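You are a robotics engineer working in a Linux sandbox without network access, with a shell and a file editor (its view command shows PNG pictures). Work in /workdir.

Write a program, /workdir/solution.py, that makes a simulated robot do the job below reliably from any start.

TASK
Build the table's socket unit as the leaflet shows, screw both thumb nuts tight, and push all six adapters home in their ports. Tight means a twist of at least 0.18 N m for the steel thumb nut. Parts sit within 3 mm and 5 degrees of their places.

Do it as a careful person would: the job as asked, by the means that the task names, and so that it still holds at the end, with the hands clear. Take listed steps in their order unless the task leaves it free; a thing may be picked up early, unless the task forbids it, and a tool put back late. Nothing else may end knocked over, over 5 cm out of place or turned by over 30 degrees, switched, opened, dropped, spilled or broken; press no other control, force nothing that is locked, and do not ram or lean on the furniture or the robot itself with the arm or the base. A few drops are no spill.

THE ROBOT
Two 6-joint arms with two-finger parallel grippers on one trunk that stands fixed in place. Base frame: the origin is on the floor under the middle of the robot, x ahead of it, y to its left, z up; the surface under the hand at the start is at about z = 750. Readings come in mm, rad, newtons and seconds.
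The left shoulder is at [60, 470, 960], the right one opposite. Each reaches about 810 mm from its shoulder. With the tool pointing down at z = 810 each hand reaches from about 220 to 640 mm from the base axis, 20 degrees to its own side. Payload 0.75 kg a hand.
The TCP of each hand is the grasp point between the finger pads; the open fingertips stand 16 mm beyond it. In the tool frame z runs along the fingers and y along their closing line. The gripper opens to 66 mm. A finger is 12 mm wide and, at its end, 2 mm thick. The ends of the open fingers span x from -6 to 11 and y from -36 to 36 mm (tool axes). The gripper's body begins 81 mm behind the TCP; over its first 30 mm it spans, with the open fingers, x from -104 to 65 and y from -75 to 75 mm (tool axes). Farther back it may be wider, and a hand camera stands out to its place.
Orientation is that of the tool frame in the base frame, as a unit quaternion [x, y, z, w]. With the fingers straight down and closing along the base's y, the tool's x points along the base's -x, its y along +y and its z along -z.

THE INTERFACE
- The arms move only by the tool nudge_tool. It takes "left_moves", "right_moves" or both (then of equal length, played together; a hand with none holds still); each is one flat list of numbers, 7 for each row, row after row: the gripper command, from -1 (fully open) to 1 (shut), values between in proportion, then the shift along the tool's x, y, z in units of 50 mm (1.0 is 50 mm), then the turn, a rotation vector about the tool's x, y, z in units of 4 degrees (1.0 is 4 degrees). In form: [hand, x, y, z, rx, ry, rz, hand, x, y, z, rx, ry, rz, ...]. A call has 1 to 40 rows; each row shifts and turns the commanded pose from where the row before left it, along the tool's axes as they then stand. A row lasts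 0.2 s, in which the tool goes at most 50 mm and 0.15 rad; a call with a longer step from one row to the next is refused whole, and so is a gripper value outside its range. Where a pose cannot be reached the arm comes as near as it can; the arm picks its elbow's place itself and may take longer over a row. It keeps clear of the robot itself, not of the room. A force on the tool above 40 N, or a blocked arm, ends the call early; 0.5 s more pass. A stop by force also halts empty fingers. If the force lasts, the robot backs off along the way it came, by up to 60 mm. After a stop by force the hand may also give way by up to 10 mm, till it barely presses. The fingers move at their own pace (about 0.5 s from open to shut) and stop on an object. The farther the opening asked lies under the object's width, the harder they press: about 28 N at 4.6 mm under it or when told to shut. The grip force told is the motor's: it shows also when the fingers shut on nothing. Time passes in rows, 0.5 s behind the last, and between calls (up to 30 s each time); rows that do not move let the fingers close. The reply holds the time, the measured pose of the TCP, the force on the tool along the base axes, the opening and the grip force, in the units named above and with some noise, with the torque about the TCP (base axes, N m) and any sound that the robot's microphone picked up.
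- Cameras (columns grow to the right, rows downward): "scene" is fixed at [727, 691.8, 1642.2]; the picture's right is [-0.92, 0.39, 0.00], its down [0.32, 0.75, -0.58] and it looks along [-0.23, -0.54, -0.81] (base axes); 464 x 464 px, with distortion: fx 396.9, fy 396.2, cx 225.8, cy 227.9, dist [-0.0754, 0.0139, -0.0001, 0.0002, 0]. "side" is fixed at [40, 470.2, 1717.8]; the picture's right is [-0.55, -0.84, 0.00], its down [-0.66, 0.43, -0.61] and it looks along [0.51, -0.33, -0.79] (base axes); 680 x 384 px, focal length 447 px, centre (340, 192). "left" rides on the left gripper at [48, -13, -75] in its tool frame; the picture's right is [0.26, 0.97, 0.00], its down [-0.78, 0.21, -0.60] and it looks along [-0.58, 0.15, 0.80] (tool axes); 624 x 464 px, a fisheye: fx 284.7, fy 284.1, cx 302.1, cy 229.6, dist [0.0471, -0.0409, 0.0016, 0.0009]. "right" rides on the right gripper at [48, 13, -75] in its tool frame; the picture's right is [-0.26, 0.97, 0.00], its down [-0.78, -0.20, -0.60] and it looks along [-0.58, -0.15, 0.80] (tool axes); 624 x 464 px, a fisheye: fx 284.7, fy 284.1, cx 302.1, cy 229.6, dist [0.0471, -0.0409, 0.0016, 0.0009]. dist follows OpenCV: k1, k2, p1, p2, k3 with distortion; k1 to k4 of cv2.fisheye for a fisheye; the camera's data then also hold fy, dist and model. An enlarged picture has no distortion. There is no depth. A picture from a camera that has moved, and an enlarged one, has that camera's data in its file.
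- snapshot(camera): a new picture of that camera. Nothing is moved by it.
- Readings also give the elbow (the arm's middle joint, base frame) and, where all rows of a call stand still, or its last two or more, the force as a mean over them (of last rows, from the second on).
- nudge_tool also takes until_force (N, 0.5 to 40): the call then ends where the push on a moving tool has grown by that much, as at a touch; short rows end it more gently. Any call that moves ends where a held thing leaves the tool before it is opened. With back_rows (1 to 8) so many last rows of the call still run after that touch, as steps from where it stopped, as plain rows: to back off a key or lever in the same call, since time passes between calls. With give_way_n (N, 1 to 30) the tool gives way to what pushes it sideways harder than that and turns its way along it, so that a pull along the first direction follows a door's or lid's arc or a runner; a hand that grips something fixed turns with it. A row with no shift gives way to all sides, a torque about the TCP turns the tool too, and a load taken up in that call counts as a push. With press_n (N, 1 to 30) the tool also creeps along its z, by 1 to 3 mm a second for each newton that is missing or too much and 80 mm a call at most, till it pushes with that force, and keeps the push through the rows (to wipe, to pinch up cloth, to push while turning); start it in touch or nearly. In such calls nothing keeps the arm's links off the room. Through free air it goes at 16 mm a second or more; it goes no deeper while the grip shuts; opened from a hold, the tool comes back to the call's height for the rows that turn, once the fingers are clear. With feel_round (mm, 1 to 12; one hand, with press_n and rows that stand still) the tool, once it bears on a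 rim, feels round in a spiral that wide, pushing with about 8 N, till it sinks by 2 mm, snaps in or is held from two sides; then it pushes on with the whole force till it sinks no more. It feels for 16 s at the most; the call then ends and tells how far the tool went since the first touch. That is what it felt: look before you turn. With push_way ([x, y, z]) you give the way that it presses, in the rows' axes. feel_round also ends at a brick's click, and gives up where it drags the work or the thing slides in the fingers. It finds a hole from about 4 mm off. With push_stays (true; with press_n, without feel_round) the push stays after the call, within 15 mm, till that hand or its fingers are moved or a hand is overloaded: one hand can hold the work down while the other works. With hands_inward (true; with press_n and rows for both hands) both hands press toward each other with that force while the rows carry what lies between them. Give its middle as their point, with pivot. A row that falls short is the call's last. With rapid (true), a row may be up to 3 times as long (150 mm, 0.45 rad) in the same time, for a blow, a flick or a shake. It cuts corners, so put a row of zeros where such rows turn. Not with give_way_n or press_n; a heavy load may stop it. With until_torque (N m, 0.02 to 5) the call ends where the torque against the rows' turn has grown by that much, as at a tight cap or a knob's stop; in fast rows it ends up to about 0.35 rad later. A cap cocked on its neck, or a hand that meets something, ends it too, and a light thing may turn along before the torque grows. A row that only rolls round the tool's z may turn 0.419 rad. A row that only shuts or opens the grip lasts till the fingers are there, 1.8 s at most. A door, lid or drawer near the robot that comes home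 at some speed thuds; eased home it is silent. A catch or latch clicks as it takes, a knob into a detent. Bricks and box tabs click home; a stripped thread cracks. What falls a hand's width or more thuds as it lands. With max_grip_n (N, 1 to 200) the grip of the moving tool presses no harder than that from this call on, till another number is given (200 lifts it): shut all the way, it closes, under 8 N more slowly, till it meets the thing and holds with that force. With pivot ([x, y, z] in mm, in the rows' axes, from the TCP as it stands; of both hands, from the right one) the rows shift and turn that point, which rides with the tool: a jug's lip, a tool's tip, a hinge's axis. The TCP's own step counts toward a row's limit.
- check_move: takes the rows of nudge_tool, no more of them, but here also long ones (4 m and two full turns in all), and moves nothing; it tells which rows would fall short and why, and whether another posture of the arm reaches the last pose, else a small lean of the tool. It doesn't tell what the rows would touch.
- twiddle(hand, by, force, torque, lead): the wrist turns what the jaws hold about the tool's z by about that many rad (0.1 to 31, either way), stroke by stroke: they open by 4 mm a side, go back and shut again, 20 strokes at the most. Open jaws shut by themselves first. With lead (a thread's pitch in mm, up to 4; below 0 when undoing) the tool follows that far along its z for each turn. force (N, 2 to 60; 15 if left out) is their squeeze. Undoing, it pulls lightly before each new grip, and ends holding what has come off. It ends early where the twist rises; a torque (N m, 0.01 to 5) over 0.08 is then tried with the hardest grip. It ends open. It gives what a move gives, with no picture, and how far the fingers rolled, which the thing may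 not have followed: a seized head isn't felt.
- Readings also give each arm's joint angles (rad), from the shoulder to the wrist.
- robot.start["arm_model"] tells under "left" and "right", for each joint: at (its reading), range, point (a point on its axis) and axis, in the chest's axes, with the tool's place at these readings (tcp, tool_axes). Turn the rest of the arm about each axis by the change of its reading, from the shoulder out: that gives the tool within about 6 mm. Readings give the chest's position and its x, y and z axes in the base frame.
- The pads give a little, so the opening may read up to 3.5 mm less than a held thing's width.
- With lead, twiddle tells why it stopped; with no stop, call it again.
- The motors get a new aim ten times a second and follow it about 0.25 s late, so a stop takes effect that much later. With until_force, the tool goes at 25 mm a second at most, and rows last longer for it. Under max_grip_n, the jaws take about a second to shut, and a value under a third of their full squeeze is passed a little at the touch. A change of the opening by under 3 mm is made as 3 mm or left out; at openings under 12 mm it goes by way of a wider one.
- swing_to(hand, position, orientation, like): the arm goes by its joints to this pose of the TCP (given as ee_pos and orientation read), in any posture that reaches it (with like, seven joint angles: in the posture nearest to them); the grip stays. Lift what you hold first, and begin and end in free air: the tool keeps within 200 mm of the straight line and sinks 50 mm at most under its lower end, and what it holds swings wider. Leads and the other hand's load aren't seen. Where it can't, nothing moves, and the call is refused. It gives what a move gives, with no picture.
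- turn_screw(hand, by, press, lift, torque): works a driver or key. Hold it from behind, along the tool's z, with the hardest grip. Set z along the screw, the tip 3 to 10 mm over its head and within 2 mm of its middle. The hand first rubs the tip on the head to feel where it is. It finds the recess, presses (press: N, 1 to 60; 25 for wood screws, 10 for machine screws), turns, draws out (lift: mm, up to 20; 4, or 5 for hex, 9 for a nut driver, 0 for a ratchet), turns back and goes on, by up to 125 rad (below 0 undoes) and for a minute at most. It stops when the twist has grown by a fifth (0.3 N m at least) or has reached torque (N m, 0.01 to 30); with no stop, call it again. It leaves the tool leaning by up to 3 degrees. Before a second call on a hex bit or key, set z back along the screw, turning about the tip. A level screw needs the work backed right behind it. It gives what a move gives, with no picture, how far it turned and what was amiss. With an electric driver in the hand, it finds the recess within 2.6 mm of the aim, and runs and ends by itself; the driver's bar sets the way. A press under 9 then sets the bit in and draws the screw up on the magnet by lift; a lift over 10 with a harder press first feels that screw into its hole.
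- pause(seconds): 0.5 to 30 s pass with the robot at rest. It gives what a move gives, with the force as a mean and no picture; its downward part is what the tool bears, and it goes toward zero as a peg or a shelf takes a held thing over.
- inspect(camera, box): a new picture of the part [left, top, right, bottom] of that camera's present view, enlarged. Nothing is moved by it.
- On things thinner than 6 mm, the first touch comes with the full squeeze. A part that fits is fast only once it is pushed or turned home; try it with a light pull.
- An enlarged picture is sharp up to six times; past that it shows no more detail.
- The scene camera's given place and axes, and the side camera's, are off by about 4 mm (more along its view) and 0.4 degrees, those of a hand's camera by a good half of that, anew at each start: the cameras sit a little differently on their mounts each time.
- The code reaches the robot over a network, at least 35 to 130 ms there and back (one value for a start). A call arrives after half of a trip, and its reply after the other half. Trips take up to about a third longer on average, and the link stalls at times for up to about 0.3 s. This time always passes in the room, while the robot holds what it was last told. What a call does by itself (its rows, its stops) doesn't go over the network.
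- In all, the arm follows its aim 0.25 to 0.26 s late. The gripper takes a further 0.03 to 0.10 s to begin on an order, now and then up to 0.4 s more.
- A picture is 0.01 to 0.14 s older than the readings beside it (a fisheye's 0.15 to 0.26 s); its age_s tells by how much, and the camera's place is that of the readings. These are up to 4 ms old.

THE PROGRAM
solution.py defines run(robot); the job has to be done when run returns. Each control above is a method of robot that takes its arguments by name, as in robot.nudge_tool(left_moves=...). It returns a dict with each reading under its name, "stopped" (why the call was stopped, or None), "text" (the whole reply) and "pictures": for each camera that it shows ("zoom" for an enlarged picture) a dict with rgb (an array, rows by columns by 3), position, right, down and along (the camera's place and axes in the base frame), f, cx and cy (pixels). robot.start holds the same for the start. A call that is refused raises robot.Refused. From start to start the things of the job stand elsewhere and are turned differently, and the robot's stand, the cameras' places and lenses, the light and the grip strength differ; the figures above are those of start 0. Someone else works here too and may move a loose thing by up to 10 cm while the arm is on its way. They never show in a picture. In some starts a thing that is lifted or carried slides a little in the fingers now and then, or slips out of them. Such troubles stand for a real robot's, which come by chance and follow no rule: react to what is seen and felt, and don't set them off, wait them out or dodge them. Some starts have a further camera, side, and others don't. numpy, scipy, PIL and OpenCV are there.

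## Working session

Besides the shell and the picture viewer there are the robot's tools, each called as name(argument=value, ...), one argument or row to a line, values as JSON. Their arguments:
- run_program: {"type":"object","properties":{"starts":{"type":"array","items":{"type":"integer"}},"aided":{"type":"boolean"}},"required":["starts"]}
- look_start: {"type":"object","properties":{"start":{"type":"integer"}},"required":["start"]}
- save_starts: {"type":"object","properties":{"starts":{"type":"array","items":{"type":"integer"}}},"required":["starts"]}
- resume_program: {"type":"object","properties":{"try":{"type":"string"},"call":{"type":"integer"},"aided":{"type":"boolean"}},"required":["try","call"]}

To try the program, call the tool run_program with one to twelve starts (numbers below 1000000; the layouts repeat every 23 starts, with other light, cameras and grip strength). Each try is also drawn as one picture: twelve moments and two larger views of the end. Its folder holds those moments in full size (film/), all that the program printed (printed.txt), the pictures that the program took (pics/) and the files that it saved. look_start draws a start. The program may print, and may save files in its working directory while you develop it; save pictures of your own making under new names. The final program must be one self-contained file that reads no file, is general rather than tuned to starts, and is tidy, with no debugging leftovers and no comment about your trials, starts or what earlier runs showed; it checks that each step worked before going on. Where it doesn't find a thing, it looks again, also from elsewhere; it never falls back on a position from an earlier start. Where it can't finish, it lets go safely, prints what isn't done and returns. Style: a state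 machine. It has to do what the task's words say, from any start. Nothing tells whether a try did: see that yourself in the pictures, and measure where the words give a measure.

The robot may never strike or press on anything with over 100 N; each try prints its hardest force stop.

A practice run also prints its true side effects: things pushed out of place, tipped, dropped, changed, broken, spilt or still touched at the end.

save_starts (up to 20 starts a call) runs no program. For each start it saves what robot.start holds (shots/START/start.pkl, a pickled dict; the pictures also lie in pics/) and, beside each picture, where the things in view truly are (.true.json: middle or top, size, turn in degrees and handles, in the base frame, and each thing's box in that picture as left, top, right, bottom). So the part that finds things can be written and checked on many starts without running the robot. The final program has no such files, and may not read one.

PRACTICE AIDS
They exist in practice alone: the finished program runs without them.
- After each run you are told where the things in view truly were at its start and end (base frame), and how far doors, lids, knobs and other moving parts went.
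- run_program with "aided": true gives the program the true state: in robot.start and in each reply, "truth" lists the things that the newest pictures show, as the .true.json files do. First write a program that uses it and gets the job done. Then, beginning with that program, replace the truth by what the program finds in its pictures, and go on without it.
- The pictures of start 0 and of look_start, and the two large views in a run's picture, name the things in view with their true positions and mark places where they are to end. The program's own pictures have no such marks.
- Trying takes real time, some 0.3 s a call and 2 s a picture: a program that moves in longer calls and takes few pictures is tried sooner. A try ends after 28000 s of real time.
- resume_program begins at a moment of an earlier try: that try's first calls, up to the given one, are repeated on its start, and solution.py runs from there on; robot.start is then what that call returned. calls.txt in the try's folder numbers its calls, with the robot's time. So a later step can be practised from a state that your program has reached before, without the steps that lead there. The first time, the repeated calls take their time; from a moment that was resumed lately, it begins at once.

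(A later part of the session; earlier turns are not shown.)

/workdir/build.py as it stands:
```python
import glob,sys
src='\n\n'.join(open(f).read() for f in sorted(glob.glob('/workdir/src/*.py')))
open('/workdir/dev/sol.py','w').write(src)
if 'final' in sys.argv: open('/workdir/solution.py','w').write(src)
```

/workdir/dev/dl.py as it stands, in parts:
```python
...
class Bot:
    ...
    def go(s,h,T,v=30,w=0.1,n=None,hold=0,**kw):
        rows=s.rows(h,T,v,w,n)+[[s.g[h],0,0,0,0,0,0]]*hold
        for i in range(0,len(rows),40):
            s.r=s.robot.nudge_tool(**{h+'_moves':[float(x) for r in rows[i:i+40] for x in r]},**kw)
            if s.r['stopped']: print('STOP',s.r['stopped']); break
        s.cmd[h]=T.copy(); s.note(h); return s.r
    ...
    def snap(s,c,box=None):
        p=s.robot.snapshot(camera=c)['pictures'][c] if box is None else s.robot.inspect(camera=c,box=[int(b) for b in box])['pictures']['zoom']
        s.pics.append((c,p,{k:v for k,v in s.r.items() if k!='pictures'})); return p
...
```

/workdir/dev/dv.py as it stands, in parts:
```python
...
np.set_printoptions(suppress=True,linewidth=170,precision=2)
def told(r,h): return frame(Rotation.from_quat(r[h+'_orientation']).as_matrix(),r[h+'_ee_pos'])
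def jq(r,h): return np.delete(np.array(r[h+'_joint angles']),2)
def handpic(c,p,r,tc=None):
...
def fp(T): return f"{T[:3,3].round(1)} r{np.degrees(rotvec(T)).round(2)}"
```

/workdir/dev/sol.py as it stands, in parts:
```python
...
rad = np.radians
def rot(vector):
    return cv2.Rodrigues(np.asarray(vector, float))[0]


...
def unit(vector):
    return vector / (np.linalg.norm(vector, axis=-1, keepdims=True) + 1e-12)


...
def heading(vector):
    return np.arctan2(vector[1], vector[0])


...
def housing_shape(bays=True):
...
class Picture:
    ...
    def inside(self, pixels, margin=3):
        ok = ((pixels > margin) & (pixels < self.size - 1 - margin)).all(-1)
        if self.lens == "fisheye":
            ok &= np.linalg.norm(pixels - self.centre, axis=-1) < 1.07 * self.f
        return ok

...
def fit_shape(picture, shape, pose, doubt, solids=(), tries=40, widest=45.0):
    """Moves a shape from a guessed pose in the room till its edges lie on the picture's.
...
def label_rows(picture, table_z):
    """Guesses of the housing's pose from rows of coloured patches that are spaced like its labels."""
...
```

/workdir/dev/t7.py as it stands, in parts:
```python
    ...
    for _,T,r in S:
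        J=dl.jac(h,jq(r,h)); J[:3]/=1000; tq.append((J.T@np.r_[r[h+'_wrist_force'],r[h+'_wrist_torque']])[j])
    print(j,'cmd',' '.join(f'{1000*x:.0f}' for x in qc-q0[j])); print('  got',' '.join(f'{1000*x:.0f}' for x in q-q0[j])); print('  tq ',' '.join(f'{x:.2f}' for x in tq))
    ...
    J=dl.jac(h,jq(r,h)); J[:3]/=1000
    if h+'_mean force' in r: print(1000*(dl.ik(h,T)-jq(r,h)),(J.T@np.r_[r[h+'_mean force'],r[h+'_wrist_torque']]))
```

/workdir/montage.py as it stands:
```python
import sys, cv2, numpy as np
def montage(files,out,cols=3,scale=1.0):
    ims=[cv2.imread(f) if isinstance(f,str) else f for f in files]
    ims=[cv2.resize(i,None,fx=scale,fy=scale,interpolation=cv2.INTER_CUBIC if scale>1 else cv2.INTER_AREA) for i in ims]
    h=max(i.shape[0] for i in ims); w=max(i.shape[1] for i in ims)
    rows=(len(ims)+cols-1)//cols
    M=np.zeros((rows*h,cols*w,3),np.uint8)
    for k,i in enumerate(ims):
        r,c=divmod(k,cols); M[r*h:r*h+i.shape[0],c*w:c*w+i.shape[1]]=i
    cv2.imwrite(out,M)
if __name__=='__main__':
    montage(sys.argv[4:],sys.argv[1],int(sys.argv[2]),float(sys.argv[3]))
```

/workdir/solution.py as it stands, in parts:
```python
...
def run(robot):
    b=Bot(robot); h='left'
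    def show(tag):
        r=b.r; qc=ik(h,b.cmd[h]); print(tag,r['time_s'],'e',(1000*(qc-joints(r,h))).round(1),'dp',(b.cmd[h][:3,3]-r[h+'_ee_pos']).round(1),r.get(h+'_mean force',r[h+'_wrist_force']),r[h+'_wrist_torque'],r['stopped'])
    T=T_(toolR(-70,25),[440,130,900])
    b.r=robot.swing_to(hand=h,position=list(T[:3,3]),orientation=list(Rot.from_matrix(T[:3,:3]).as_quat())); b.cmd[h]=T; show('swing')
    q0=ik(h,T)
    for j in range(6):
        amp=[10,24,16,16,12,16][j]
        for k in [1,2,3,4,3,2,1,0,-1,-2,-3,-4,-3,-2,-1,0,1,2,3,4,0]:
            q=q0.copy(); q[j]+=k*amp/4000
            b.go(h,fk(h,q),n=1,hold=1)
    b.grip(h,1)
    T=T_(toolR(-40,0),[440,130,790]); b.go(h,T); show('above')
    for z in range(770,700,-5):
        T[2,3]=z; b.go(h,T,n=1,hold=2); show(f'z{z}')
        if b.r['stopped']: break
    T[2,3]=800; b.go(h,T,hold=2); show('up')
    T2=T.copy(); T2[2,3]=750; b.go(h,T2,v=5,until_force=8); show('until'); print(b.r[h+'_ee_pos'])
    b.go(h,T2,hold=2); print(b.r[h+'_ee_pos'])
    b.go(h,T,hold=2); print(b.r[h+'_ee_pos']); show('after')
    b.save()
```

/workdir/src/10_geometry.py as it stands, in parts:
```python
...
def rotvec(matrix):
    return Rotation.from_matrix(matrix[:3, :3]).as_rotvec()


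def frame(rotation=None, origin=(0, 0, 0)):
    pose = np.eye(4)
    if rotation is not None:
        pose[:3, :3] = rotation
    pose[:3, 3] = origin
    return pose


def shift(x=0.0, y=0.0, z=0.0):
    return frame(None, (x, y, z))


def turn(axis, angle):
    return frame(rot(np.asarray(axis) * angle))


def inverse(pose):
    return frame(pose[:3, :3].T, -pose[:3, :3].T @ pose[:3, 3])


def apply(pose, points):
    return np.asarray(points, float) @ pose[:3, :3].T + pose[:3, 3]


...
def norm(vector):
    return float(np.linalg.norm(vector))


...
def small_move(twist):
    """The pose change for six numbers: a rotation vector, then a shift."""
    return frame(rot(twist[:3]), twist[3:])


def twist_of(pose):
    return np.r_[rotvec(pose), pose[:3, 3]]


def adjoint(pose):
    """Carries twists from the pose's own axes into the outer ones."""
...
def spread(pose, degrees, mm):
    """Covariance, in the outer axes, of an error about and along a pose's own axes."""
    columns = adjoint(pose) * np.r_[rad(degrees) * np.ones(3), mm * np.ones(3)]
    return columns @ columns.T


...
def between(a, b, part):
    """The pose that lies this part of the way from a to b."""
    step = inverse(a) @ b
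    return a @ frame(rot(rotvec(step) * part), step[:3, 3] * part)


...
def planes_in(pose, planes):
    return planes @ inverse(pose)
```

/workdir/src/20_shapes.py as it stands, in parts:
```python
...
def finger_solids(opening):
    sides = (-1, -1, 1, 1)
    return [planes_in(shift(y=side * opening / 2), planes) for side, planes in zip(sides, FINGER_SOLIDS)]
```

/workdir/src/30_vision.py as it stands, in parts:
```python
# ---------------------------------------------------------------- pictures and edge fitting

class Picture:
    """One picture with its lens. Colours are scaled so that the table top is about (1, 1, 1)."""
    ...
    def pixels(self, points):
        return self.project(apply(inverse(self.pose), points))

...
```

```bash
cd /workdir
cat > src/40_arm.py <<'E'
# ---------------------------------------------------------------- the arms

TABLE_Z = 750.0
UPPER_ARM, UPPER_BEND, FOREARM, HAND = np.hypot(60, 300), np.arctan2(60, 300), 300.0, 199.7
JOINT_LOW = np.array([-1.7, -1.2, 0.50, -2.2, 0.28, -2.9])
JOINT_HIGH = np.array([2.2, 1.17, 2.60, 2.2, 2.10, 2.9])
SAG = np.array([0, -41e-6, -25e-6, 0, 0, 0])
FRICTION = np.array([1.0, 12.0, 4.5, 2.5, 3.5, 4.5]) / 1000
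FULL_OPENING = 66.0


def hand_pointing(yaw, tilt=0.0):
    """The tool with its -x toward yaw, and its fingers tilted that way from straight down."""
    return turn(Z, yaw) @ turn(Y, -tilt) @ frame(np.diag([-1.0, 1.0, -1.0]))


class Arm:
    """One arm: its geometry, its readings, the errors learnt so far, and what it was last told."""

    def __init__(self, name, start):
        self.name = name
        self.side = 1 if name == "left" else -1
        self.shoulder = np.array([60.0, 470.0 * self.side, 960.0])
        self.signs = np.array([-self.side, 1, 1, -self.side, 1, -self.side])
        self.offsets, self.mount_error = np.zeros(6), np.zeros(6)
        self.slack = np.array([-FRICTION, FRICTION])
        self.read(start)
        self.told_mount = inverse(self.told) @ Picture(start["pictures"][name]).told_pose
        self.aim, self.aim_joints, self.ways = self.told, self.readings, np.ones(6, int)
        self.aim_known = False
        self.grip = -1.0
        self.load = None

    def read(self, reply):
        name = self.name
        self.readings = np.delete(np.array(reply[name + "_joint angles"], float), 2)
        self.told = frame(Rotation.from_quat(reply[name + "_orientation"]).as_matrix(), reply[name + "_ee_pos"])
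        self.opening, self.squeeze = reply[name + "_width"], reply[name + "_grasp_force"]
        self.force = np.array(reply.get(name + "_mean force", reply[name + "_wrist_force"]))
        self.torque = np.array(reply[name + "_wrist_torque"])

    def chain(self, joints):
        """The tool's pose, a point on each joint's axis, and the axes."""
        angles = joints * self.signs
        waist = rot(Z * angles[0])
        upper = waist @ rot(Y * angles[1])
        fore = upper @ rot(Y * angles[2])
        rolled = fore @ rot(Z * angles[3])
        hand = rolled @ rot(Y * angles[4])
        elbow = self.shoulder + upper @ (60, 0, 300)
        wrist = elbow + FOREARM * fore[:, 2]
        tool = frame(hand @ rot(Z * angles[5]), wrist + HAND * hand[:, 2])
        axes = np.array([Z, waist[:, 1], waist[:, 1], fore[:, 2], rolled[:, 1], hand[:, 2]]) * self.signs[:, None]
        return tool, np.array([self.shoulder, self.shoulder, elbow, wrist, wrist, wrist]), axes

    def pose_at(self, joints):
        return self.chain(joints)[0]

    def twists(self, joints):
        """How the hand moves with each joint, as columns in the room's axes."""
        _, points, axes = self.chain(joints)
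        return np.r_[axes.T, np.cross(points, axes).T]

    def joints_for(self, poses):
        """The joint angles for one tool pose or a stack of them; not a number out of reach."""
        wrist = poses[..., :3, 3] - HAND * poses[..., :3, 2] - self.shoulder
        waist, out = np.arctan2(wrist[..., 1], wrist[..., 0]), np.hypot(wrist[..., 0], wrist[..., 1])
        cosine = ((wrist ** 2).sum(-1) - UPPER_ARM ** 2 - FOREARM ** 2) / (2 * UPPER_ARM * FOREARM)
        bend = np.arccos(np.where(np.abs(cosine) <= 1, cosine, np.nan))
        upper = np.arctan2(out, wrist[..., 2]) - np.arctan2(FOREARM * np.sin(bend), UPPER_ARM + FOREARM * cosine)
        c, s, cw, sw = np.cos(upper + bend), np.sin(upper + bend), np.cos(waist), np.sin(waist)
        fore = np.array([[c * cw, c * sw, -s], [-sw, cw, 0 * s], [s * cw, s * sw, c]])
        m = np.einsum("ij...,...jk->ik...", fore, poses[..., :3, :3])
        angles = [waist, upper - UPPER_BEND, bend + UPPER_BEND, np.arctan2(m[1, 2], m[0, 2]),
                  np.arccos(np.clip(m[2, 2], -1, 1)), np.arctan2(m[2, 1], -m[2, 0])]
        return np.stack(angles, -1) * self.signs

    def room_left(self, poses):
        """How far, in radians, the joints stay inside their working ranges; below 0 out of them."""
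        readings = self.joints_for(poses) - self.offsets
        return np.nan_to_num(np.minimum(readings - JOINT_LOW, JOINT_HIGH - readings), nan=-1.0).min(-1)

    def correction(self, readings):
        """Takes poses as the robot tells them to where they truly are."""
        return self.pose_at(readings + self.offsets) @ inverse(self.pose_at(readings))

    @property
    def joints(self):
        return self.readings + self.offsets

    @property
    def tool(self):
        return self.correction(self.readings) @ self.told

    @property
    def mount(self):
        return self.told_mount @ small_move(self.mount_error)

    def sag(self, joints):
        tool, points, axes = self.chain(joints)
        return SAG * (np.cross(apply(tool, (0, 0, -100)) - points, -Z) * axes).sum(1)

    def lead(self, joints, ways):
        """How far the motors' aim has to lie from the angles at which the joints are to come to rest."""
        return self.sag(joints) + self.slack[ways, np.arange(6)] - self.offsets

    def learn_slack(self, which, gain):
        rest = self.aim_joints - self.readings - self.sag(self.joints)
        for k in np.nonzero(which)[0]:
            self.slack[self.ways[k], k] += gain * np.clip(rest[k] - self.slack[self.ways[k], k], -0.02, 0.02)


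class Calibration:
    """Learns the joints' offsets, the cameras' seats and the housing's place from sightings of the housing."""

    PRIOR = np.r_[rad([1.2, 1.2, 1.2, 2.5, 2.5, 2.5]), rad([0.3] * 3), 1.5, 1.5, 3.0]
    UNEXPLAINED = 0.12, 0.4

    def __init__(self, arms):
        self.arms = arms
        self.sightings = []
        self.housing = self.first_housing = None
        self.housing_prior = np.r_[rad([0.02, 0.02, 6.0]), 40.0, 40.0, 0.2]
        self.covariance = np.diag(np.r_[self.PRIOR, self.PRIOR, self.housing_prior] ** 2)

    def _camera(self, arm, readings, told_camera):
        """A hand camera's pose, and how it depends on the unknowns."""
        pose = arm.correction(readings) @ told_camera @ small_move(arm.mount_error)
        slope = np.zeros((6, 30))
        first = 12 * self.arms.index(arm)
        slope[:, first:first + 12] = np.c_[arm.twists(readings + arm.offsets), adjoint(pose)]
        return pose, slope

    def _against_housing(self, slope):
        return slope - np.c_[np.zeros((6, 24)), adjoint(self.housing)]

    def place(self, picture):
        """Sets where a hand camera's picture was taken from, and how sure that is."""
        picture.pose, slope = self._camera(picture.arm, picture.readings, picture.told_pose)
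        rest = spread(picture.pose, *self.UNEXPLAINED)
        picture.doubt = slope @ self.covariance @ slope.T + rest
        if self.housing is not None:
            slope = self._against_housing(slope)
            picture.housing_doubt = slope @ self.covariance @ slope.T + rest

    def guess_housing(self, pose):
        self.housing = self.first_housing = pose

    def add(self, picture, fit):
        outward = adjoint(picture.pose)
        information = outward.T @ fit.evidence @ outward + 1e-6 * np.eye(6)
        noise = np.linalg.inv(information) + spread(np.eye(4), *self.UNEXPLAINED)
        self.sightings.append((picture.arm, picture.readings, picture.told_pose,
                               inverse(picture.pose) @ fit.pose, np.linalg.inv(noise)))
        for _ in range(3):
            self._improve()
        self.place(picture)

    def _improve(self):
        weights = np.r_[self.PRIOR, self.PRIOR, self.housing_prior] ** -2.0
        state = np.concatenate([np.r_[arm.offsets, arm.mount_error] for arm in self.arms]
                               + [twist_of(inverse(self.first_housing) @ self.housing)])
        normal, pull = np.diag(weights), -weights * state
        for index, (arm, readings, told_camera, seen, information) in enumerate(self.sightings):
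            camera, slope = self._camera(arm, readings, told_camera)
            slope = adjoint(inverse(camera)) @ self._against_housing(slope)
            miss = twist_of(inverse(camera) @ self.housing @ inverse(seen))
            newest = index == len(self.sightings) - 1
            trust = 1.0 if newest and index < 8 else 1 / (1 + miss @ information @ miss / 40)
            normal += trust * slope.T @ information @ slope
            pull += trust * slope.T @ information @ miss
        self.covariance = np.linalg.inv(normal)
        step = self.covariance @ pull
        for arm, part in zip(self.arms, (step[:12], step[12:24])):
            arm.offsets, arm.mount_error = arm.offsets + part[:6], arm.mount_error + part[6:]
        self.housing = self.housing @ small_move(step[24:])


class Blocked(Exception):
    """A move was stopped or couldn't be made."""


def eased(count):
    """Parts of a way, one for each row, that begin and end gently."""
    speeds = np.minimum(np.minimum(np.arange(1, count + 1), np.arange(count, 0, -1)) / 2.5, 1.0)
    return np.cumsum(speeds) / speeds.sum()


def row_count(mm, radians, speed, spin):
    need = max(mm / speed, radians / spin)
    return int(np.ceil(need + 1.7)) if need > 1.2 else 1 + int(need > 0.4) + int(need > 0.8)


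class Rig:
    """Moves the arms and takes the pictures. Poses are true ones, as far as the calibration knows."""

    def __init__(self, robot):
        self.robot = robot
        self.reply = robot.start
        self.left, self.right = self.arms = [Arm(name, robot.start) for name in ("left", "right")]
        self.calibration = Calibration(self.arms)

    def call(self, control, **arguments):
        try:
            self.reply = getattr(self.robot, control)(**arguments)
        except self.robot.Refused as refusal:
            raise Blocked(f"{control} was refused: {refusal}") from refusal
        for arm in self.arms:
            if arm.name + "_ee_pos" in self.reply:
                arm.read(self.reply)
        return self.reply

    def picture(self, arm, box=None):
        """A picture from a hand's camera, enlarged if a box is given."""
        if box is None:
            data = self.call("snapshot", camera=arm.name)["pictures"][arm.name]
        else:
            data = self.call("inspect", camera=arm.name, box=[int(v) for v in box])["pictures"]["zoom"]
        picture = Picture(data)
        picture.arm, picture.readings = arm, arm.readings
        picture.blockers = [planes_in(inverse(arm.mount), planes) for planes in finger_solids(arm.opening)]
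        self.calibration.place(picture)
        return picture

    def sync(self, arm, joints=None):
        """Gives the arm an absolute aim, so that rows start from a known one."""
        joints = arm.joints if joints is None else joints
        aim_joints = joints - arm.offsets + arm.sag(joints)
        aim = arm.pose_at(aim_joints)
        self.call("swing_to", hand=arm.name, position=aim[:3, 3].tolist(),
                  orientation=Rotation.from_matrix(aim[:3, :3]).as_quat().tolist(),
                  like=np.insert(aim_joints, 2, 0).tolist())
        arm.aim, arm.aim_joints, arm.aim_known = aim, aim_joints, not self.reply["stopped"]

    def lose_aim(self, arm):
        """After a call that has set the aim by itself."""
        arm.aim_joints = arm.readings + arm.sag(arm.joints)
        arm.aim, arm.aim_known = arm.pose_at(arm.aim_joints), False

    @staticmethod
    def rows_through(arm, aims):
        """Rows that lead the arm's aim through these joint angles."""
        rows = []
        for joints in aims:
            pose = arm.pose_at(joints)
            step = inverse(arm.aim) @ pose
            count = int(max(norm(step[:3, 3]) / 49, norm(rotvec(step)) / 0.147)) + 1
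            for k in range(count):
                part = inverse(between(np.eye(4), step, k / count)) @ between(np.eye(4), step, (k + 1) / count)
                rows.append([arm.grip, *part[:3, 3] / 50, *rotvec(part) / rad(4)])
            arm.aim, arm.aim_joints = pose, joints
        return rows

    @staticmethod
    def aims_for(arm, path):
        """The motors' aims along a path of joint angles, with a lead against weight and friction."""
        aims, last = [], arm.joints
        for joints in path:
            turned = np.abs(joints - last) > 0.0015
            arm.ways = np.where(turned, joints > last, arm.ways).astype(int)
            last = np.where(turned, joints, last)
            aims.append(joints + arm.lead(joints, arm.ways))
        return aims

    def play(self, rows, rest=0, **options):
        """Plays rows, given for each arm that moves. Returns why they were stopped, if they were."""
        length = max(len(own) for own in rows.values()) + rest
        rows = {arm: own + [[arm.grip] + [0.0] * 6] * (length - len(own)) for arm, own in rows.items()}
        for first in range(0, length, 40):
            moves = {arm.name + "_moves": np.ravel(own[first:first + 40]).tolist() for arm, own in rows.items()}
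            if self.call("nudge_tool", **moves, **options)["stopped"]:
                for arm in rows:
                    self.lose_aim(arm)
                break
        return self.reply["stopped"]

    def follow(self, paths, rest=0, free=True, **options):
        """Takes each arm along its path of joint angles; free tells that it ends in touch with nothing."""
        before = {arm: arm.joints for arm in paths}
        rows = {arm: self.rows_through(arm, self.aims_for(arm, path)) for arm, path in paths.items()}
        stopped = self.play(rows, rest, **options)
        if stopped and free:
            raise Blocked(stopped)
        for arm in paths:
            if free and arm.aim_known:
                arm.learn_slack(np.abs(arm.joints - before[arm]) > 0.02, 0.3)
        return stopped

    @staticmethod
    def line(arm, start, goal, speed=30.0, spin=0.1):
        """The joint angles along a straight way of the tool."""
        step = inverse(start) @ goal
        parts = eased(row_count(norm(step[:3, 3]), norm(rotvec(step)), speed, spin))
        path = arm.joints_for(np.array([between(start, goal, part) for part in parts]))
        if np.isnan(path).any() or np.abs(np.diff(np.r_[[arm.joints_for(start)], path], axis=0)).max() > 1.0:
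            raise Blocked("a straight way is out of reach")
        return list(path)

    @staticmethod
    def sweep(arm, start, goal):
        """The joint angles along an even turn of all joints."""
        poses = [arm.pose_at(start + (goal - start) * part) for part in np.linspace(0, 1, 7)]
        steps = [inverse(a) @ b for a, b in zip(poses, poses[1:])]
        mm, radians = max(norm(step[:3, 3]) for step in steps), max(norm(rotvec(step)) for step in steps)
        return [start + (goal - start) * part for part in eased(row_count(6 * mm, 6 * radians, 46, 0.138))]

    def glide(self, arm, goal, speed=30.0, rest=0, free=True, **options):
        return self.follow({arm: self.line(arm, arm.tool, goal, speed)}, rest, free, **options)

    def settle(self, arm, goal, point=(0, 0, 0), mm=(0.5, 0.5, 1.5), degrees=0.6, tries=5):
        """Brings a point that rides with the tool to its place in the goal, moving as few joints as will do."""
        scale = np.r_[rad(degrees) * np.ones(3), mm]
        for _ in range(tries):
            tool = arm.tool
            spot = apply(tool, point)
            miss = np.r_[rotvec(goal @ inverse(tool)), apply(goal, point) - spot] / scale
            if max(np.abs(miss[:3]).max(), norm(miss[3:5]), abs(miss[5])) <= 1:
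                return True
            slope = adjoint(shift(*-spot)) @ arm.twists(arm.joints) / scale[:, None]
            options = []
            for which in itertools.product((True, False), repeat=5):
                which = np.array([True, *which])
                change = np.zeros(6)
                change[which] = np.linalg.lstsq(slope[:, which], miss, rcond=None)[0]
                scatter = (np.linalg.norm(slope, axis=0) * (0.0008, 0.0012, 0.0025, 0.004, 0.004, 0.005))[which]
                options.append((norm(miss - slope @ change) ** 2 + (scatter ** 2).sum(), change))
            change = min(options, key=lambda option: option[0])[1]
            turning = np.abs(change) > 0.0006
            arm.ways = np.where(turning, change > 0, arm.ways).astype(int)
            joints = arm.joints + change
            aim = np.where(turning, joints + arm.lead(joints, arm.ways), arm.aim_joints)
            if self.play({arm: self.rows_through(arm, [aim])}):
                raise Blocked(self.reply["stopped"])
            arm.learn_slack(turning, 0.8)
        return False

    def set_opening(self, arm, opening, **options):
        """An opening of 0 grips."""
        arm.grip = float(np.clip(1 - 2 * opening / FULL_OPENING, -1, 1))
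        self.play({arm: []}, 1, **options)
E
python3 build.py && cd dev && python3 - <<'E'
from dv import *
s=pickle.load(open('/workdir/shots/0/start.pkl','rb'))
for n in('left','right'):
    a=Arm(n,s); print(a.readings,a.joints_for(a.told),fp(inverse(a.told)@a.pose_at(a.readings)),fp(a.told_mount))
    q=np.array([.3,.5,1.2,.4,.9,-1.]); print(a.joints_for(np.array([a.pose_at(q)]*2)), a.sag(q)*1000)
    T=a.twists(q); 
    for j in range(6):
        d=np.zeros(6); d[j]=1e-5; print(np.abs(twist_of(a.pose_at(q+d)@inverse(a.pose_at(q)))/1e-5-T[:,j]).max().round(3),end=' ')
print([eased(n) for n in(1,2,3,4,5,8)])
E
cat /workdir/shots/0/pics/*scene.true.json | head -c 1500
```

```text
[1.04 0.17 1.3  0.   1.69 1.04] [ 1.05  0.16  1.31 -0.    1.68  1.04] [-0.1 -0.1 -0.2] r[-0.03  0.07  0.06] [ 47.7 -12.7 -75.1] r[-31.22 -23.96  72.53]
[[ 0.3  0.5  1.2  0.4  0.9 -1. ]
 [ 0.3  0.5  1.2  0.4  0.9 -1. ]] [  0.   -22.39  -8.74  -0.     0.    -0.  ]
0.002 0.005 0.006 0.006 0.006 0.004 [0.89 0.18 1.41 0.   1.56 0.88] [ 0.89  0.18  1.42 -0.    1.56  0.88] [-0.1  0.1  0.2] r[ 0.07  0.06 -0.06] [ 47.   12.5 -74.9] r[-25.71 -33.41 100.86]
[[ 0.3  0.5  1.2  0.4  0.9 -1. ]
 [ 0.3  0.5  1.2  0.4  0.9 -1. ]] [  0.   -22.39  -8.74  -0.     0.    -0.  ]
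0.002 0.005 0.006 0.006 0.006 0.004 [array([1.]), array([0.5, 1. ]), array([0.25, 0.75, 1.  ]), array([0.17, 0.5 , 0.83, 1.  ]), array([0.12, 0.35, 0.65, 0.88, 1.  ]), array([0.06, 0.19, 0.34, 0.5 , 0.66, 0.81, 0.94, 1.  ])]
{"time_s": 0.0, "things": [{"name": "switch module", "centre": [385.0, 196.0, 772.0], "size": [27.0, 45.0, 45.0], "yaw": -82.0, "tilt": 0, "foot_top_z": [750.0, 795.0], "box": [262, 227, 282, 249]}, {"name": "mains module", "centre": [420.0, 395.0, 776.0], "size": [45.0, 45.0, 42.0], "yaw": -90.0, "tilt": 0, "foot_top_z": [755.0, 797.0], "box": [283, 292, 310, 321]}, {"name": "mains module", "centre": [707.0, 337.0, 771.0], "size": [45.0, 45.0, 42.0], "yaw": 57.0, "tilt": 0, "foot_top_z": [750.0, 792.0], "box": [161, 317, 186, 344]}, {"name": "data module", "centre": [600.0, 410.0, 776.0], "size": [27.0, 45.0, 42.0], "yaw": -90.0, "tilt": 0, "foot_top_z": [755.0, 797.0], "box": [218, 330, 241, 352]}, {"name": "video module", "centre": [380.0, 91.0, 771.0], "size": [27.0, 45.0, 42.0], "yaw": -82.0, "tilt": 0, "foot_top_z": [750.0, 792.0], "box": [247, 199, 265, 219]}, {"name": "network module", "centre": [786.0, 457.0, 771.0], "size": [27.0, 45.0, 42.0], "yaw": 148.0, "tilt": 0, "foot_top_z": [750.0, 792.0], "box": [148, 382, 167, 409]}, {"name": "audio module", "centre": [600.0, 355.0, 776.0], "size": [27.0, 45.0, 42.0], "yaw": -90.0, "tilt": 0, "foot_top_z": [755.0, 797.0], "box": [209, 309, 231, 331]}, {"name": "socket hood", "centre": [610.0, 58.0, 760.0], "size": [313.0, 59.0, 21.0], "yaw": -88.0, "tilt": 0, "foot_top_z": [750.0, 771.0], "box": [147, 184, 207, 281]}, {"name": "charger", "centre": [693.0, -234.0, 761.0], "size": [36.0, 22.0, 61.0], "yaw": -162.0, "tilt": 9
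```

```bash
cd /workdir && python3 - <<'E'
import pickle,cv2,numpy as np,sys
sys.path.insert(0,'dev')
from dv import *
ims=[]
for i in range(0,23):
    s=pickle.load(open(f'shots/{i}/start.pkl','rb'))
    if i<4: print([fp(Arm(n,s).told_mount) for n in('left','right')])
    # top-down rectified view from the scene camera
    P=Picture(s['pictures']['scene'])
    xs,ys=np.meshgrid(np.arange(1000,200,-4.),np.arange(700,-700,-4.),indexing='ij')
    px=P.pixels(np.stack([xs,ys,750+0*xs],-1)).astype(np.float32)
    im=cv2.remap(s['pictures']['scene']['rgb'][:,:,::-1].copy(),px,None,cv2.INTER_CUBIC); im=np.clip(im*(150/P.table_colour[::-1]),0,255).astype(np.uint8)
    cv2.putText(im,str(i),(5,20),0,.7,(0,255,255),2); ims.append(im)
montage(ims,'v/m.png',4,1.1)
E
```

```text
['[ 47.7 -12.7 -75.1] r[-31.22 -23.96  72.53]', '[ 47.   12.5 -74.9] r[-25.71 -33.41 100.86]']
['[ 47.7 -12.7 -75. ] r[-31.18 -23.9   72.4 ]', '[ 47.5  12.3 -75.1] r[-25.64 -33.43 100.71]']
['[ 47.9 -12.6 -74.9] r[-31.07 -24.01  72.33]', '[ 47.8  11.8 -75. ] r[-25.63 -33.31 100.79]']
['[ 48.1 -12.5 -75.1] r[-31.11 -24.14  72.43]', '[ 47.   12.4 -75.2] r[-25.75 -33.57 100.85]']
```

View /workdir/v/m.png

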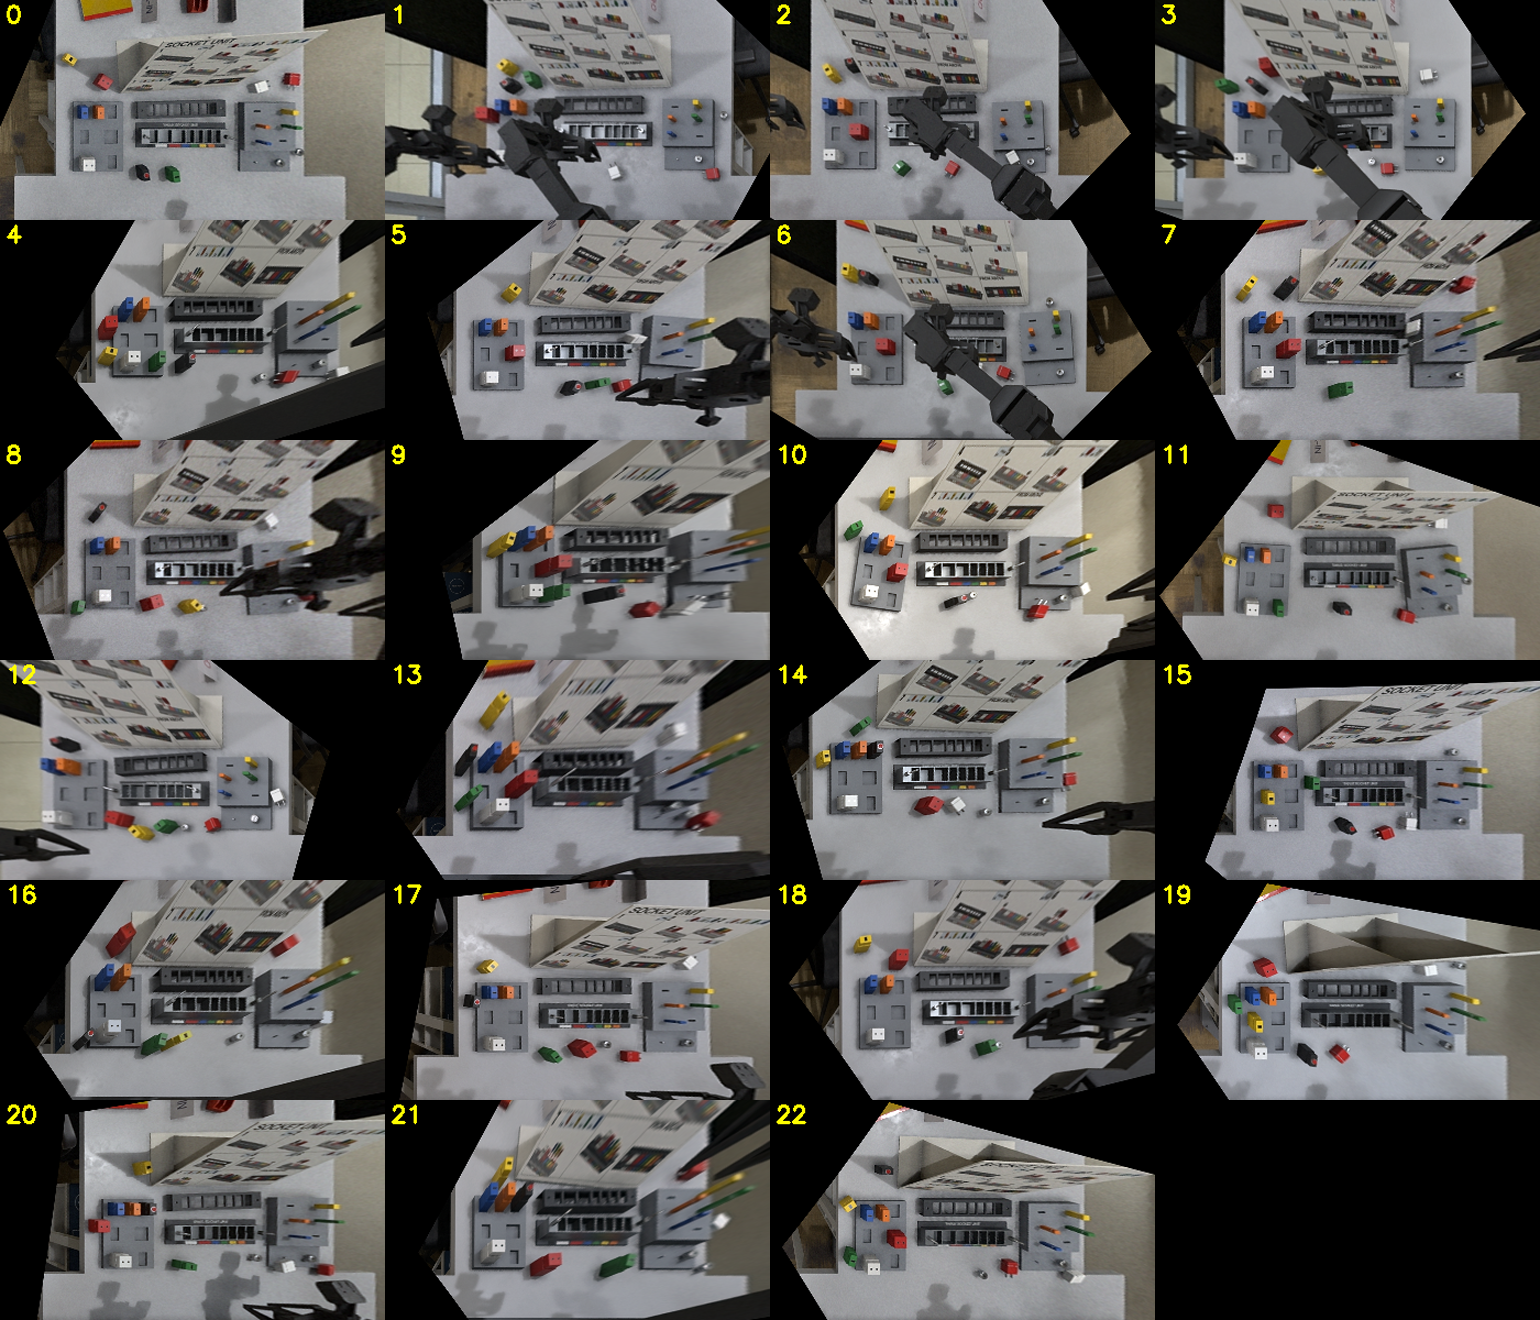

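```bash
cd /workdir
cat > src/50_room.py <<'E'
# ---------------------------------------------------------------- keeping clear of things

def grid(low, high, step):
    axes = [np.linspace(a, b, int(np.ceil((b - a) / step)) + 1) for a, b in zip(low, high)]
    return np.array(list(itertools.product(*axes)))


def balls_filling(low, high, radius):
    """Rows (x, y, z, radius) of balls that line a box from inside."""
    low, high = np.add(low, 0.8 * radius), np.subtract(high, 0.8 * radius)
    points = grid(low, np.maximum(low, high), 1.3 * radius)
    points = points[(np.isclose(points, low) | np.isclose(points, np.maximum(low, high))).any(1)]
    return np.c_[points, np.full(len(points), radius)]


def finger_balls():
    """One finger, its y counted outward from half the opening."""
    levels = [16, -39, -50, -60, -81]
    outline = np.array([(-5.5, 6.5, 0, 2.5), (-20, 19, 3, 20), (-24, 28, 5.5, 23), (-25, 29, 6, 23), (-19, 19, 7, 23)])
    balls = []
    for z in (15, 12, 9, 6, 2, -2, -7, -12, -18, -25, -33, -42, -52, -63, -74):
        x0, x1, y0, y1 = (np.interp(-z, -np.array(levels), column) for column in outline.T)
        radius = (y1 - y0) / 2
        for x in np.linspace(x0 + radius, x1 - radius, int(np.ceil((x1 - x0) / max(1.5 * radius, 3.5)))):
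            balls.append((x, (y0 + y1) / 2, z, radius))
    return np.array(balls)


FINGER_BALLS = finger_balls()
BODY_BALLS = np.concatenate([
    balls_filling((-28, -75, -105), (28, 75, -81), 10), balls_filling((43, -26, -98), (66, 26, -69), 8),
    balls_filling((-116, -32, -138), (-62, 32, -83), 12), balls_filling((-70, -30, -150), (50, 30, -95), 20),
    balls_filling((-45, -50, -235), (45, 50, -105), 28)])


def hand_balls(opening):
    finger = FINGER_BALLS + (0, opening / 2, 0, 0)
    return np.concatenate([finger, finger * (1, -1, 1, 1), BODY_BALLS])


def box_balls(pose, low, high, radius=3.0):
    balls = balls_filling(low, high, min(radius, 0.5 * np.subtract(high, low).min()))
    return np.c_[apply(pose, balls[:, :3]), balls[:, 3]]


class Obstacles:
    """Boxes, each given as (pose, low corner, high corner), and the table top."""

    def __init__(self, boxes, table=True):
        self.table = table
        self.halves = [np.subtract(high, low) / 2 for _, low, high in boxes]
        self.inward = [inverse(pose @ shift(*np.add(low, high) / 2)) for pose, low, high in boxes]

    def gaps(self, poses, balls, enough=30.0):
        """For each pose, the least gap between the balls that ride with it and any obstacle, up to enough."""
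        poses = np.reshape(poses, (-1, 4, 4))
        points = balls[:, :3] @ poses[:, :3, :3].transpose(0, 2, 1) + poses[:, None, :3, 3]
        radii = np.broadcast_to(balls[:, 3], points.shape[:2])
        lowest = points[..., 2] - radii
        gaps = np.minimum(lowest.min(1) - TABLE_Z, enough) if self.table else np.full(len(poses), enough)
        owner = np.broadcast_to(np.arange(len(poses))[:, None], radii.shape).ravel()
        points, radii, lowest = points.reshape(-1, 3), radii.ravel(), lowest.ravel()
        for inward, half in zip(self.inward, self.halves):
            top = inverse(inward)[2, 3] + np.abs(inward[:3, 2]) @ half
            near = np.nonzero(lowest < top + enough)[0]
            beyond = np.abs(apply(inward, points[near]) - 0) - half
            close = beyond.max(1) < enough + radii[near]
            beyond, near = beyond[close], near[close]
            distance = np.linalg.norm(np.maximum(beyond, 0), axis=1) + np.minimum(beyond.max(1), 0)
            np.minimum.at(gaps, owner[near], distance - radii[near])
        return gaps


def route(arm, start, goal, obstacles, balls, margin=14.0):
    """Joint angles to pass through from start to goal, keeping the balls clear of the obstacles."""
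    end_gaps = obstacles.gaps([arm.pose_at(start), arm.pose_at(goal)], balls)

    def clear(a, b):
        count = int(np.abs(b - a) @ (30, 30, 25, 10, 12, 8)) + 3
        poses = np.array([arm.pose_at(a + (b - a) * part) for part in np.linspace(0, 1, count)])
        need = np.full(count, margin)
        for end, gap in zip((start, goal), end_gaps):
            away = np.linalg.norm(poses[:, :3, 3] - arm.pose_at(end)[:3, 3], axis=1)
            need = np.minimum(need, gap - 1 + 0.1 * away)
        return (obstacles.gaps(poses, balls) >= need).all()

    def raised(joints, amount):
        return np.maximum(joints - amount * np.array([0, 1.0, -0.35, 0, -0.5, 0]), JOINT_LOW)

    def drawn_in(joints):
        return np.r_[joints[0], 0.0, 1.55, 0.0, 1.45, joints[5]]

    ways = [[]]
    for amount in (0.1, 0.2, 0.35):
        ways += [[raised((start + goal) / 2, amount)], [raised(start, amount), raised(goal, amount)]]
    for amount in (0.1, 0.25):
        ways.append([raised(start, amount), drawn_in(start), drawn_in(goal), raised(goal, amount)])
    for way in ways:
        stops = [start, *way, goal]
        if all(clear(a, b) for a, b in zip(stops, stops[1:])):
            return stops
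    raise Blocked("no clear way was found")
E
sed -i 's/np.abs(apply(inward, points\[near\]) - 0) - half/np.abs(apply(inward, points[near])) - half/' src/50_room.py
cat > dev/hz.py <<'E'
"""dev harness: logs calls, keeps truth, checkpoints"""
import sys,pickle,time,os,glob; sys.path.insert(0,'/workdir'); sys.path.insert(0,'/workdir/dev')
from sol import *
import sol
np.set_printoptions(suppress=True,linewidth=170,precision=2)
def fp(T): return f"{T[:3,3].round(1)} r{np.degrees(rotvec(T)).round(2)}"
class Spy:
    def __init__(s,robot,n=0):
        s._r=robot; s.start=robot.start; s.Refused=robot.Refused; s.n=n; s.log=[]; s.truth={}; s.last=robot.start; s._note(robot.start)
    def _note(s,r):
        t=r.get('truth')
        if t:
            s.raw=t
            th=t['things'] if isinstance(t,dict) and 'things' in t else t
            if isinstance(th,dict): th=[x for v in th.values() for x in (v['things'] if isinstance(v,dict) else v)]
            s.things=th
    def __getattr__(s,name):
        if name.startswith('_') or name in('raw','things'): raise AttributeError(name)
        def f(**kw):
            s.n+=1; r=getattr(s._r,name)(**kw); s.last=r; s._note(r)
            s.log.append((s.n,name,kw,{k:v for k,v in r.items() if k!='pictures'})); return r
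        return f
    def __getstate__(s): return {'n':s.n}
    def __setstate__(s,d): s.__dict__.update(d)
def checkpoint(spy,obj,tag=''):
    os.makedirs('ck',exist_ok=True); pickle.dump(obj,open(f'ck/{spy.n:04d}.pkl','wb')); print(f'[ck {spy.n} t={spy.last["time_s"]} {tag}]')
def restore(robot,run,n):
    obj=pickle.load(open(f'/workdir/runs/{run}/ck/{n:04d}.pkl','rb')); return obj,Spy(robot,n)
def travel(rig,arm,goal,obst,balls=None,rest=1):
    q=arm.joints_for(goal) if goal.shape==(4,4) else goal
    if not arm.aim_known: rig.sync(arm)
    st=route(arm,arm.joints,q,obst,hand_balls(arm.opening) if balls is None else balls)
    rig.follow({arm:[x for a,b in zip(st,st[1:]) for x in rig.sweep(arm,a,b)]},rest)
def view(arm,target,dist,yaw,tilt,up=0.12):
    R=hand_pointing(rad(yaw),rad(tilt))@arm.mount; way=unit(R[:3,2]-up*R[:3,1])
    return frame(R[:3,:3],np.asarray(target)-dist*way)@inverse(arm.mount)
def zoombox(cx,cy,half): return [cx-half,cy-half,cx+half,cy+half]
E
cat > solution.py <<'E'
import sys; sys.path.insert(0,'/workdir/dev')
from hz import *
HS=housing_shape()
def sight(rig,arm,box,tag=''):
    P=rig.picture(arm,box); C=rig.calibration
    f=fit_shape(P,HS,C.housing,P.housing_doubt)
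    pre=inverse(C.housing)@f.pose
    if f.support>0.75 and f.count>60: C.add(P,f)
    print(tag,arm.name,'sup %.2f n %d'%(f.support,f.count),'pred err',fp(pre),'off',np.degrees(arm.offsets),'mnt',np.degrees(arm.mount_error[:3]),arm.mount_error[3:],'H',fp(C.housing))
    return P
def run(robot):
    spy=Spy(robot); rig=Rig(spy); C=rig.calibration; pics=[]
    print(str(spy.raw)[:300])
    ob=Obstacles([(np.eye(4),(340,-600,750),(900,600,830)),(np.eye(4),(660,-330,750),(900,330,1100))])
    park={a:np.array([0.25,-0.2,1.6,0,1.5,0.3]) for a in rig.arms}
    try:
      for a in rig.arms: rig.sync(a)
      travel(rig,rig.right,park[rig.right],ob)
      for a in rig.arms:
        s=a.side
        travel(rig,a,view(a,(530,0,760),330,-25*s,0),ob)
        P=rig.picture(a); best=None
        for g in label_rows(P,750):
            f=fit_shape(P,HS,g,spread(g,(5,5,4),(8,8,25))); print('guess',fp(g),f.support,f.count)
            if best is None or f.support>best.support: best=f
        if C.housing is None: C.guess_housing(shift(*best.pose[:2,3],750)@turn(Z,heading(best.pose[:3,0])))
        C.add(P,best)
        for (x,d,yaw,tilt) in [(-40,260,-80,-10),(-60,240,10,0),(-80,230,-150,-35),(-20,220,-30,25),(-80,230,100,-30),(0,200,-200,-45)]:
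            T=view(a,apply(C.housing,(x*s,0,15)),d,yaw*s,tilt)
            if a.room_left(T)<0 or ob.gaps(T,hand_balls(66))[0]<15: print('skip',x,d,yaw,tilt,a.room_left(T)); continue
            travel(rig,a,T,ob); print('   miss',fp(inverse(T)@a.tool),'slack',a.slack*1000)
            pics.append(sight(rig,a,zoombox(302,200,190)))
        travel(rig,a,park[a],ob)
      checkpoint(spy,rig)
    finally:
      pickle.dump(spy.log,open('log.pkl','wb'))
E
python3 build.py; cd dev; python3 -c "
from hz import *
print(len(FINGER_BALLS),len(BODY_BALLS))"
```

```text
65 270
```

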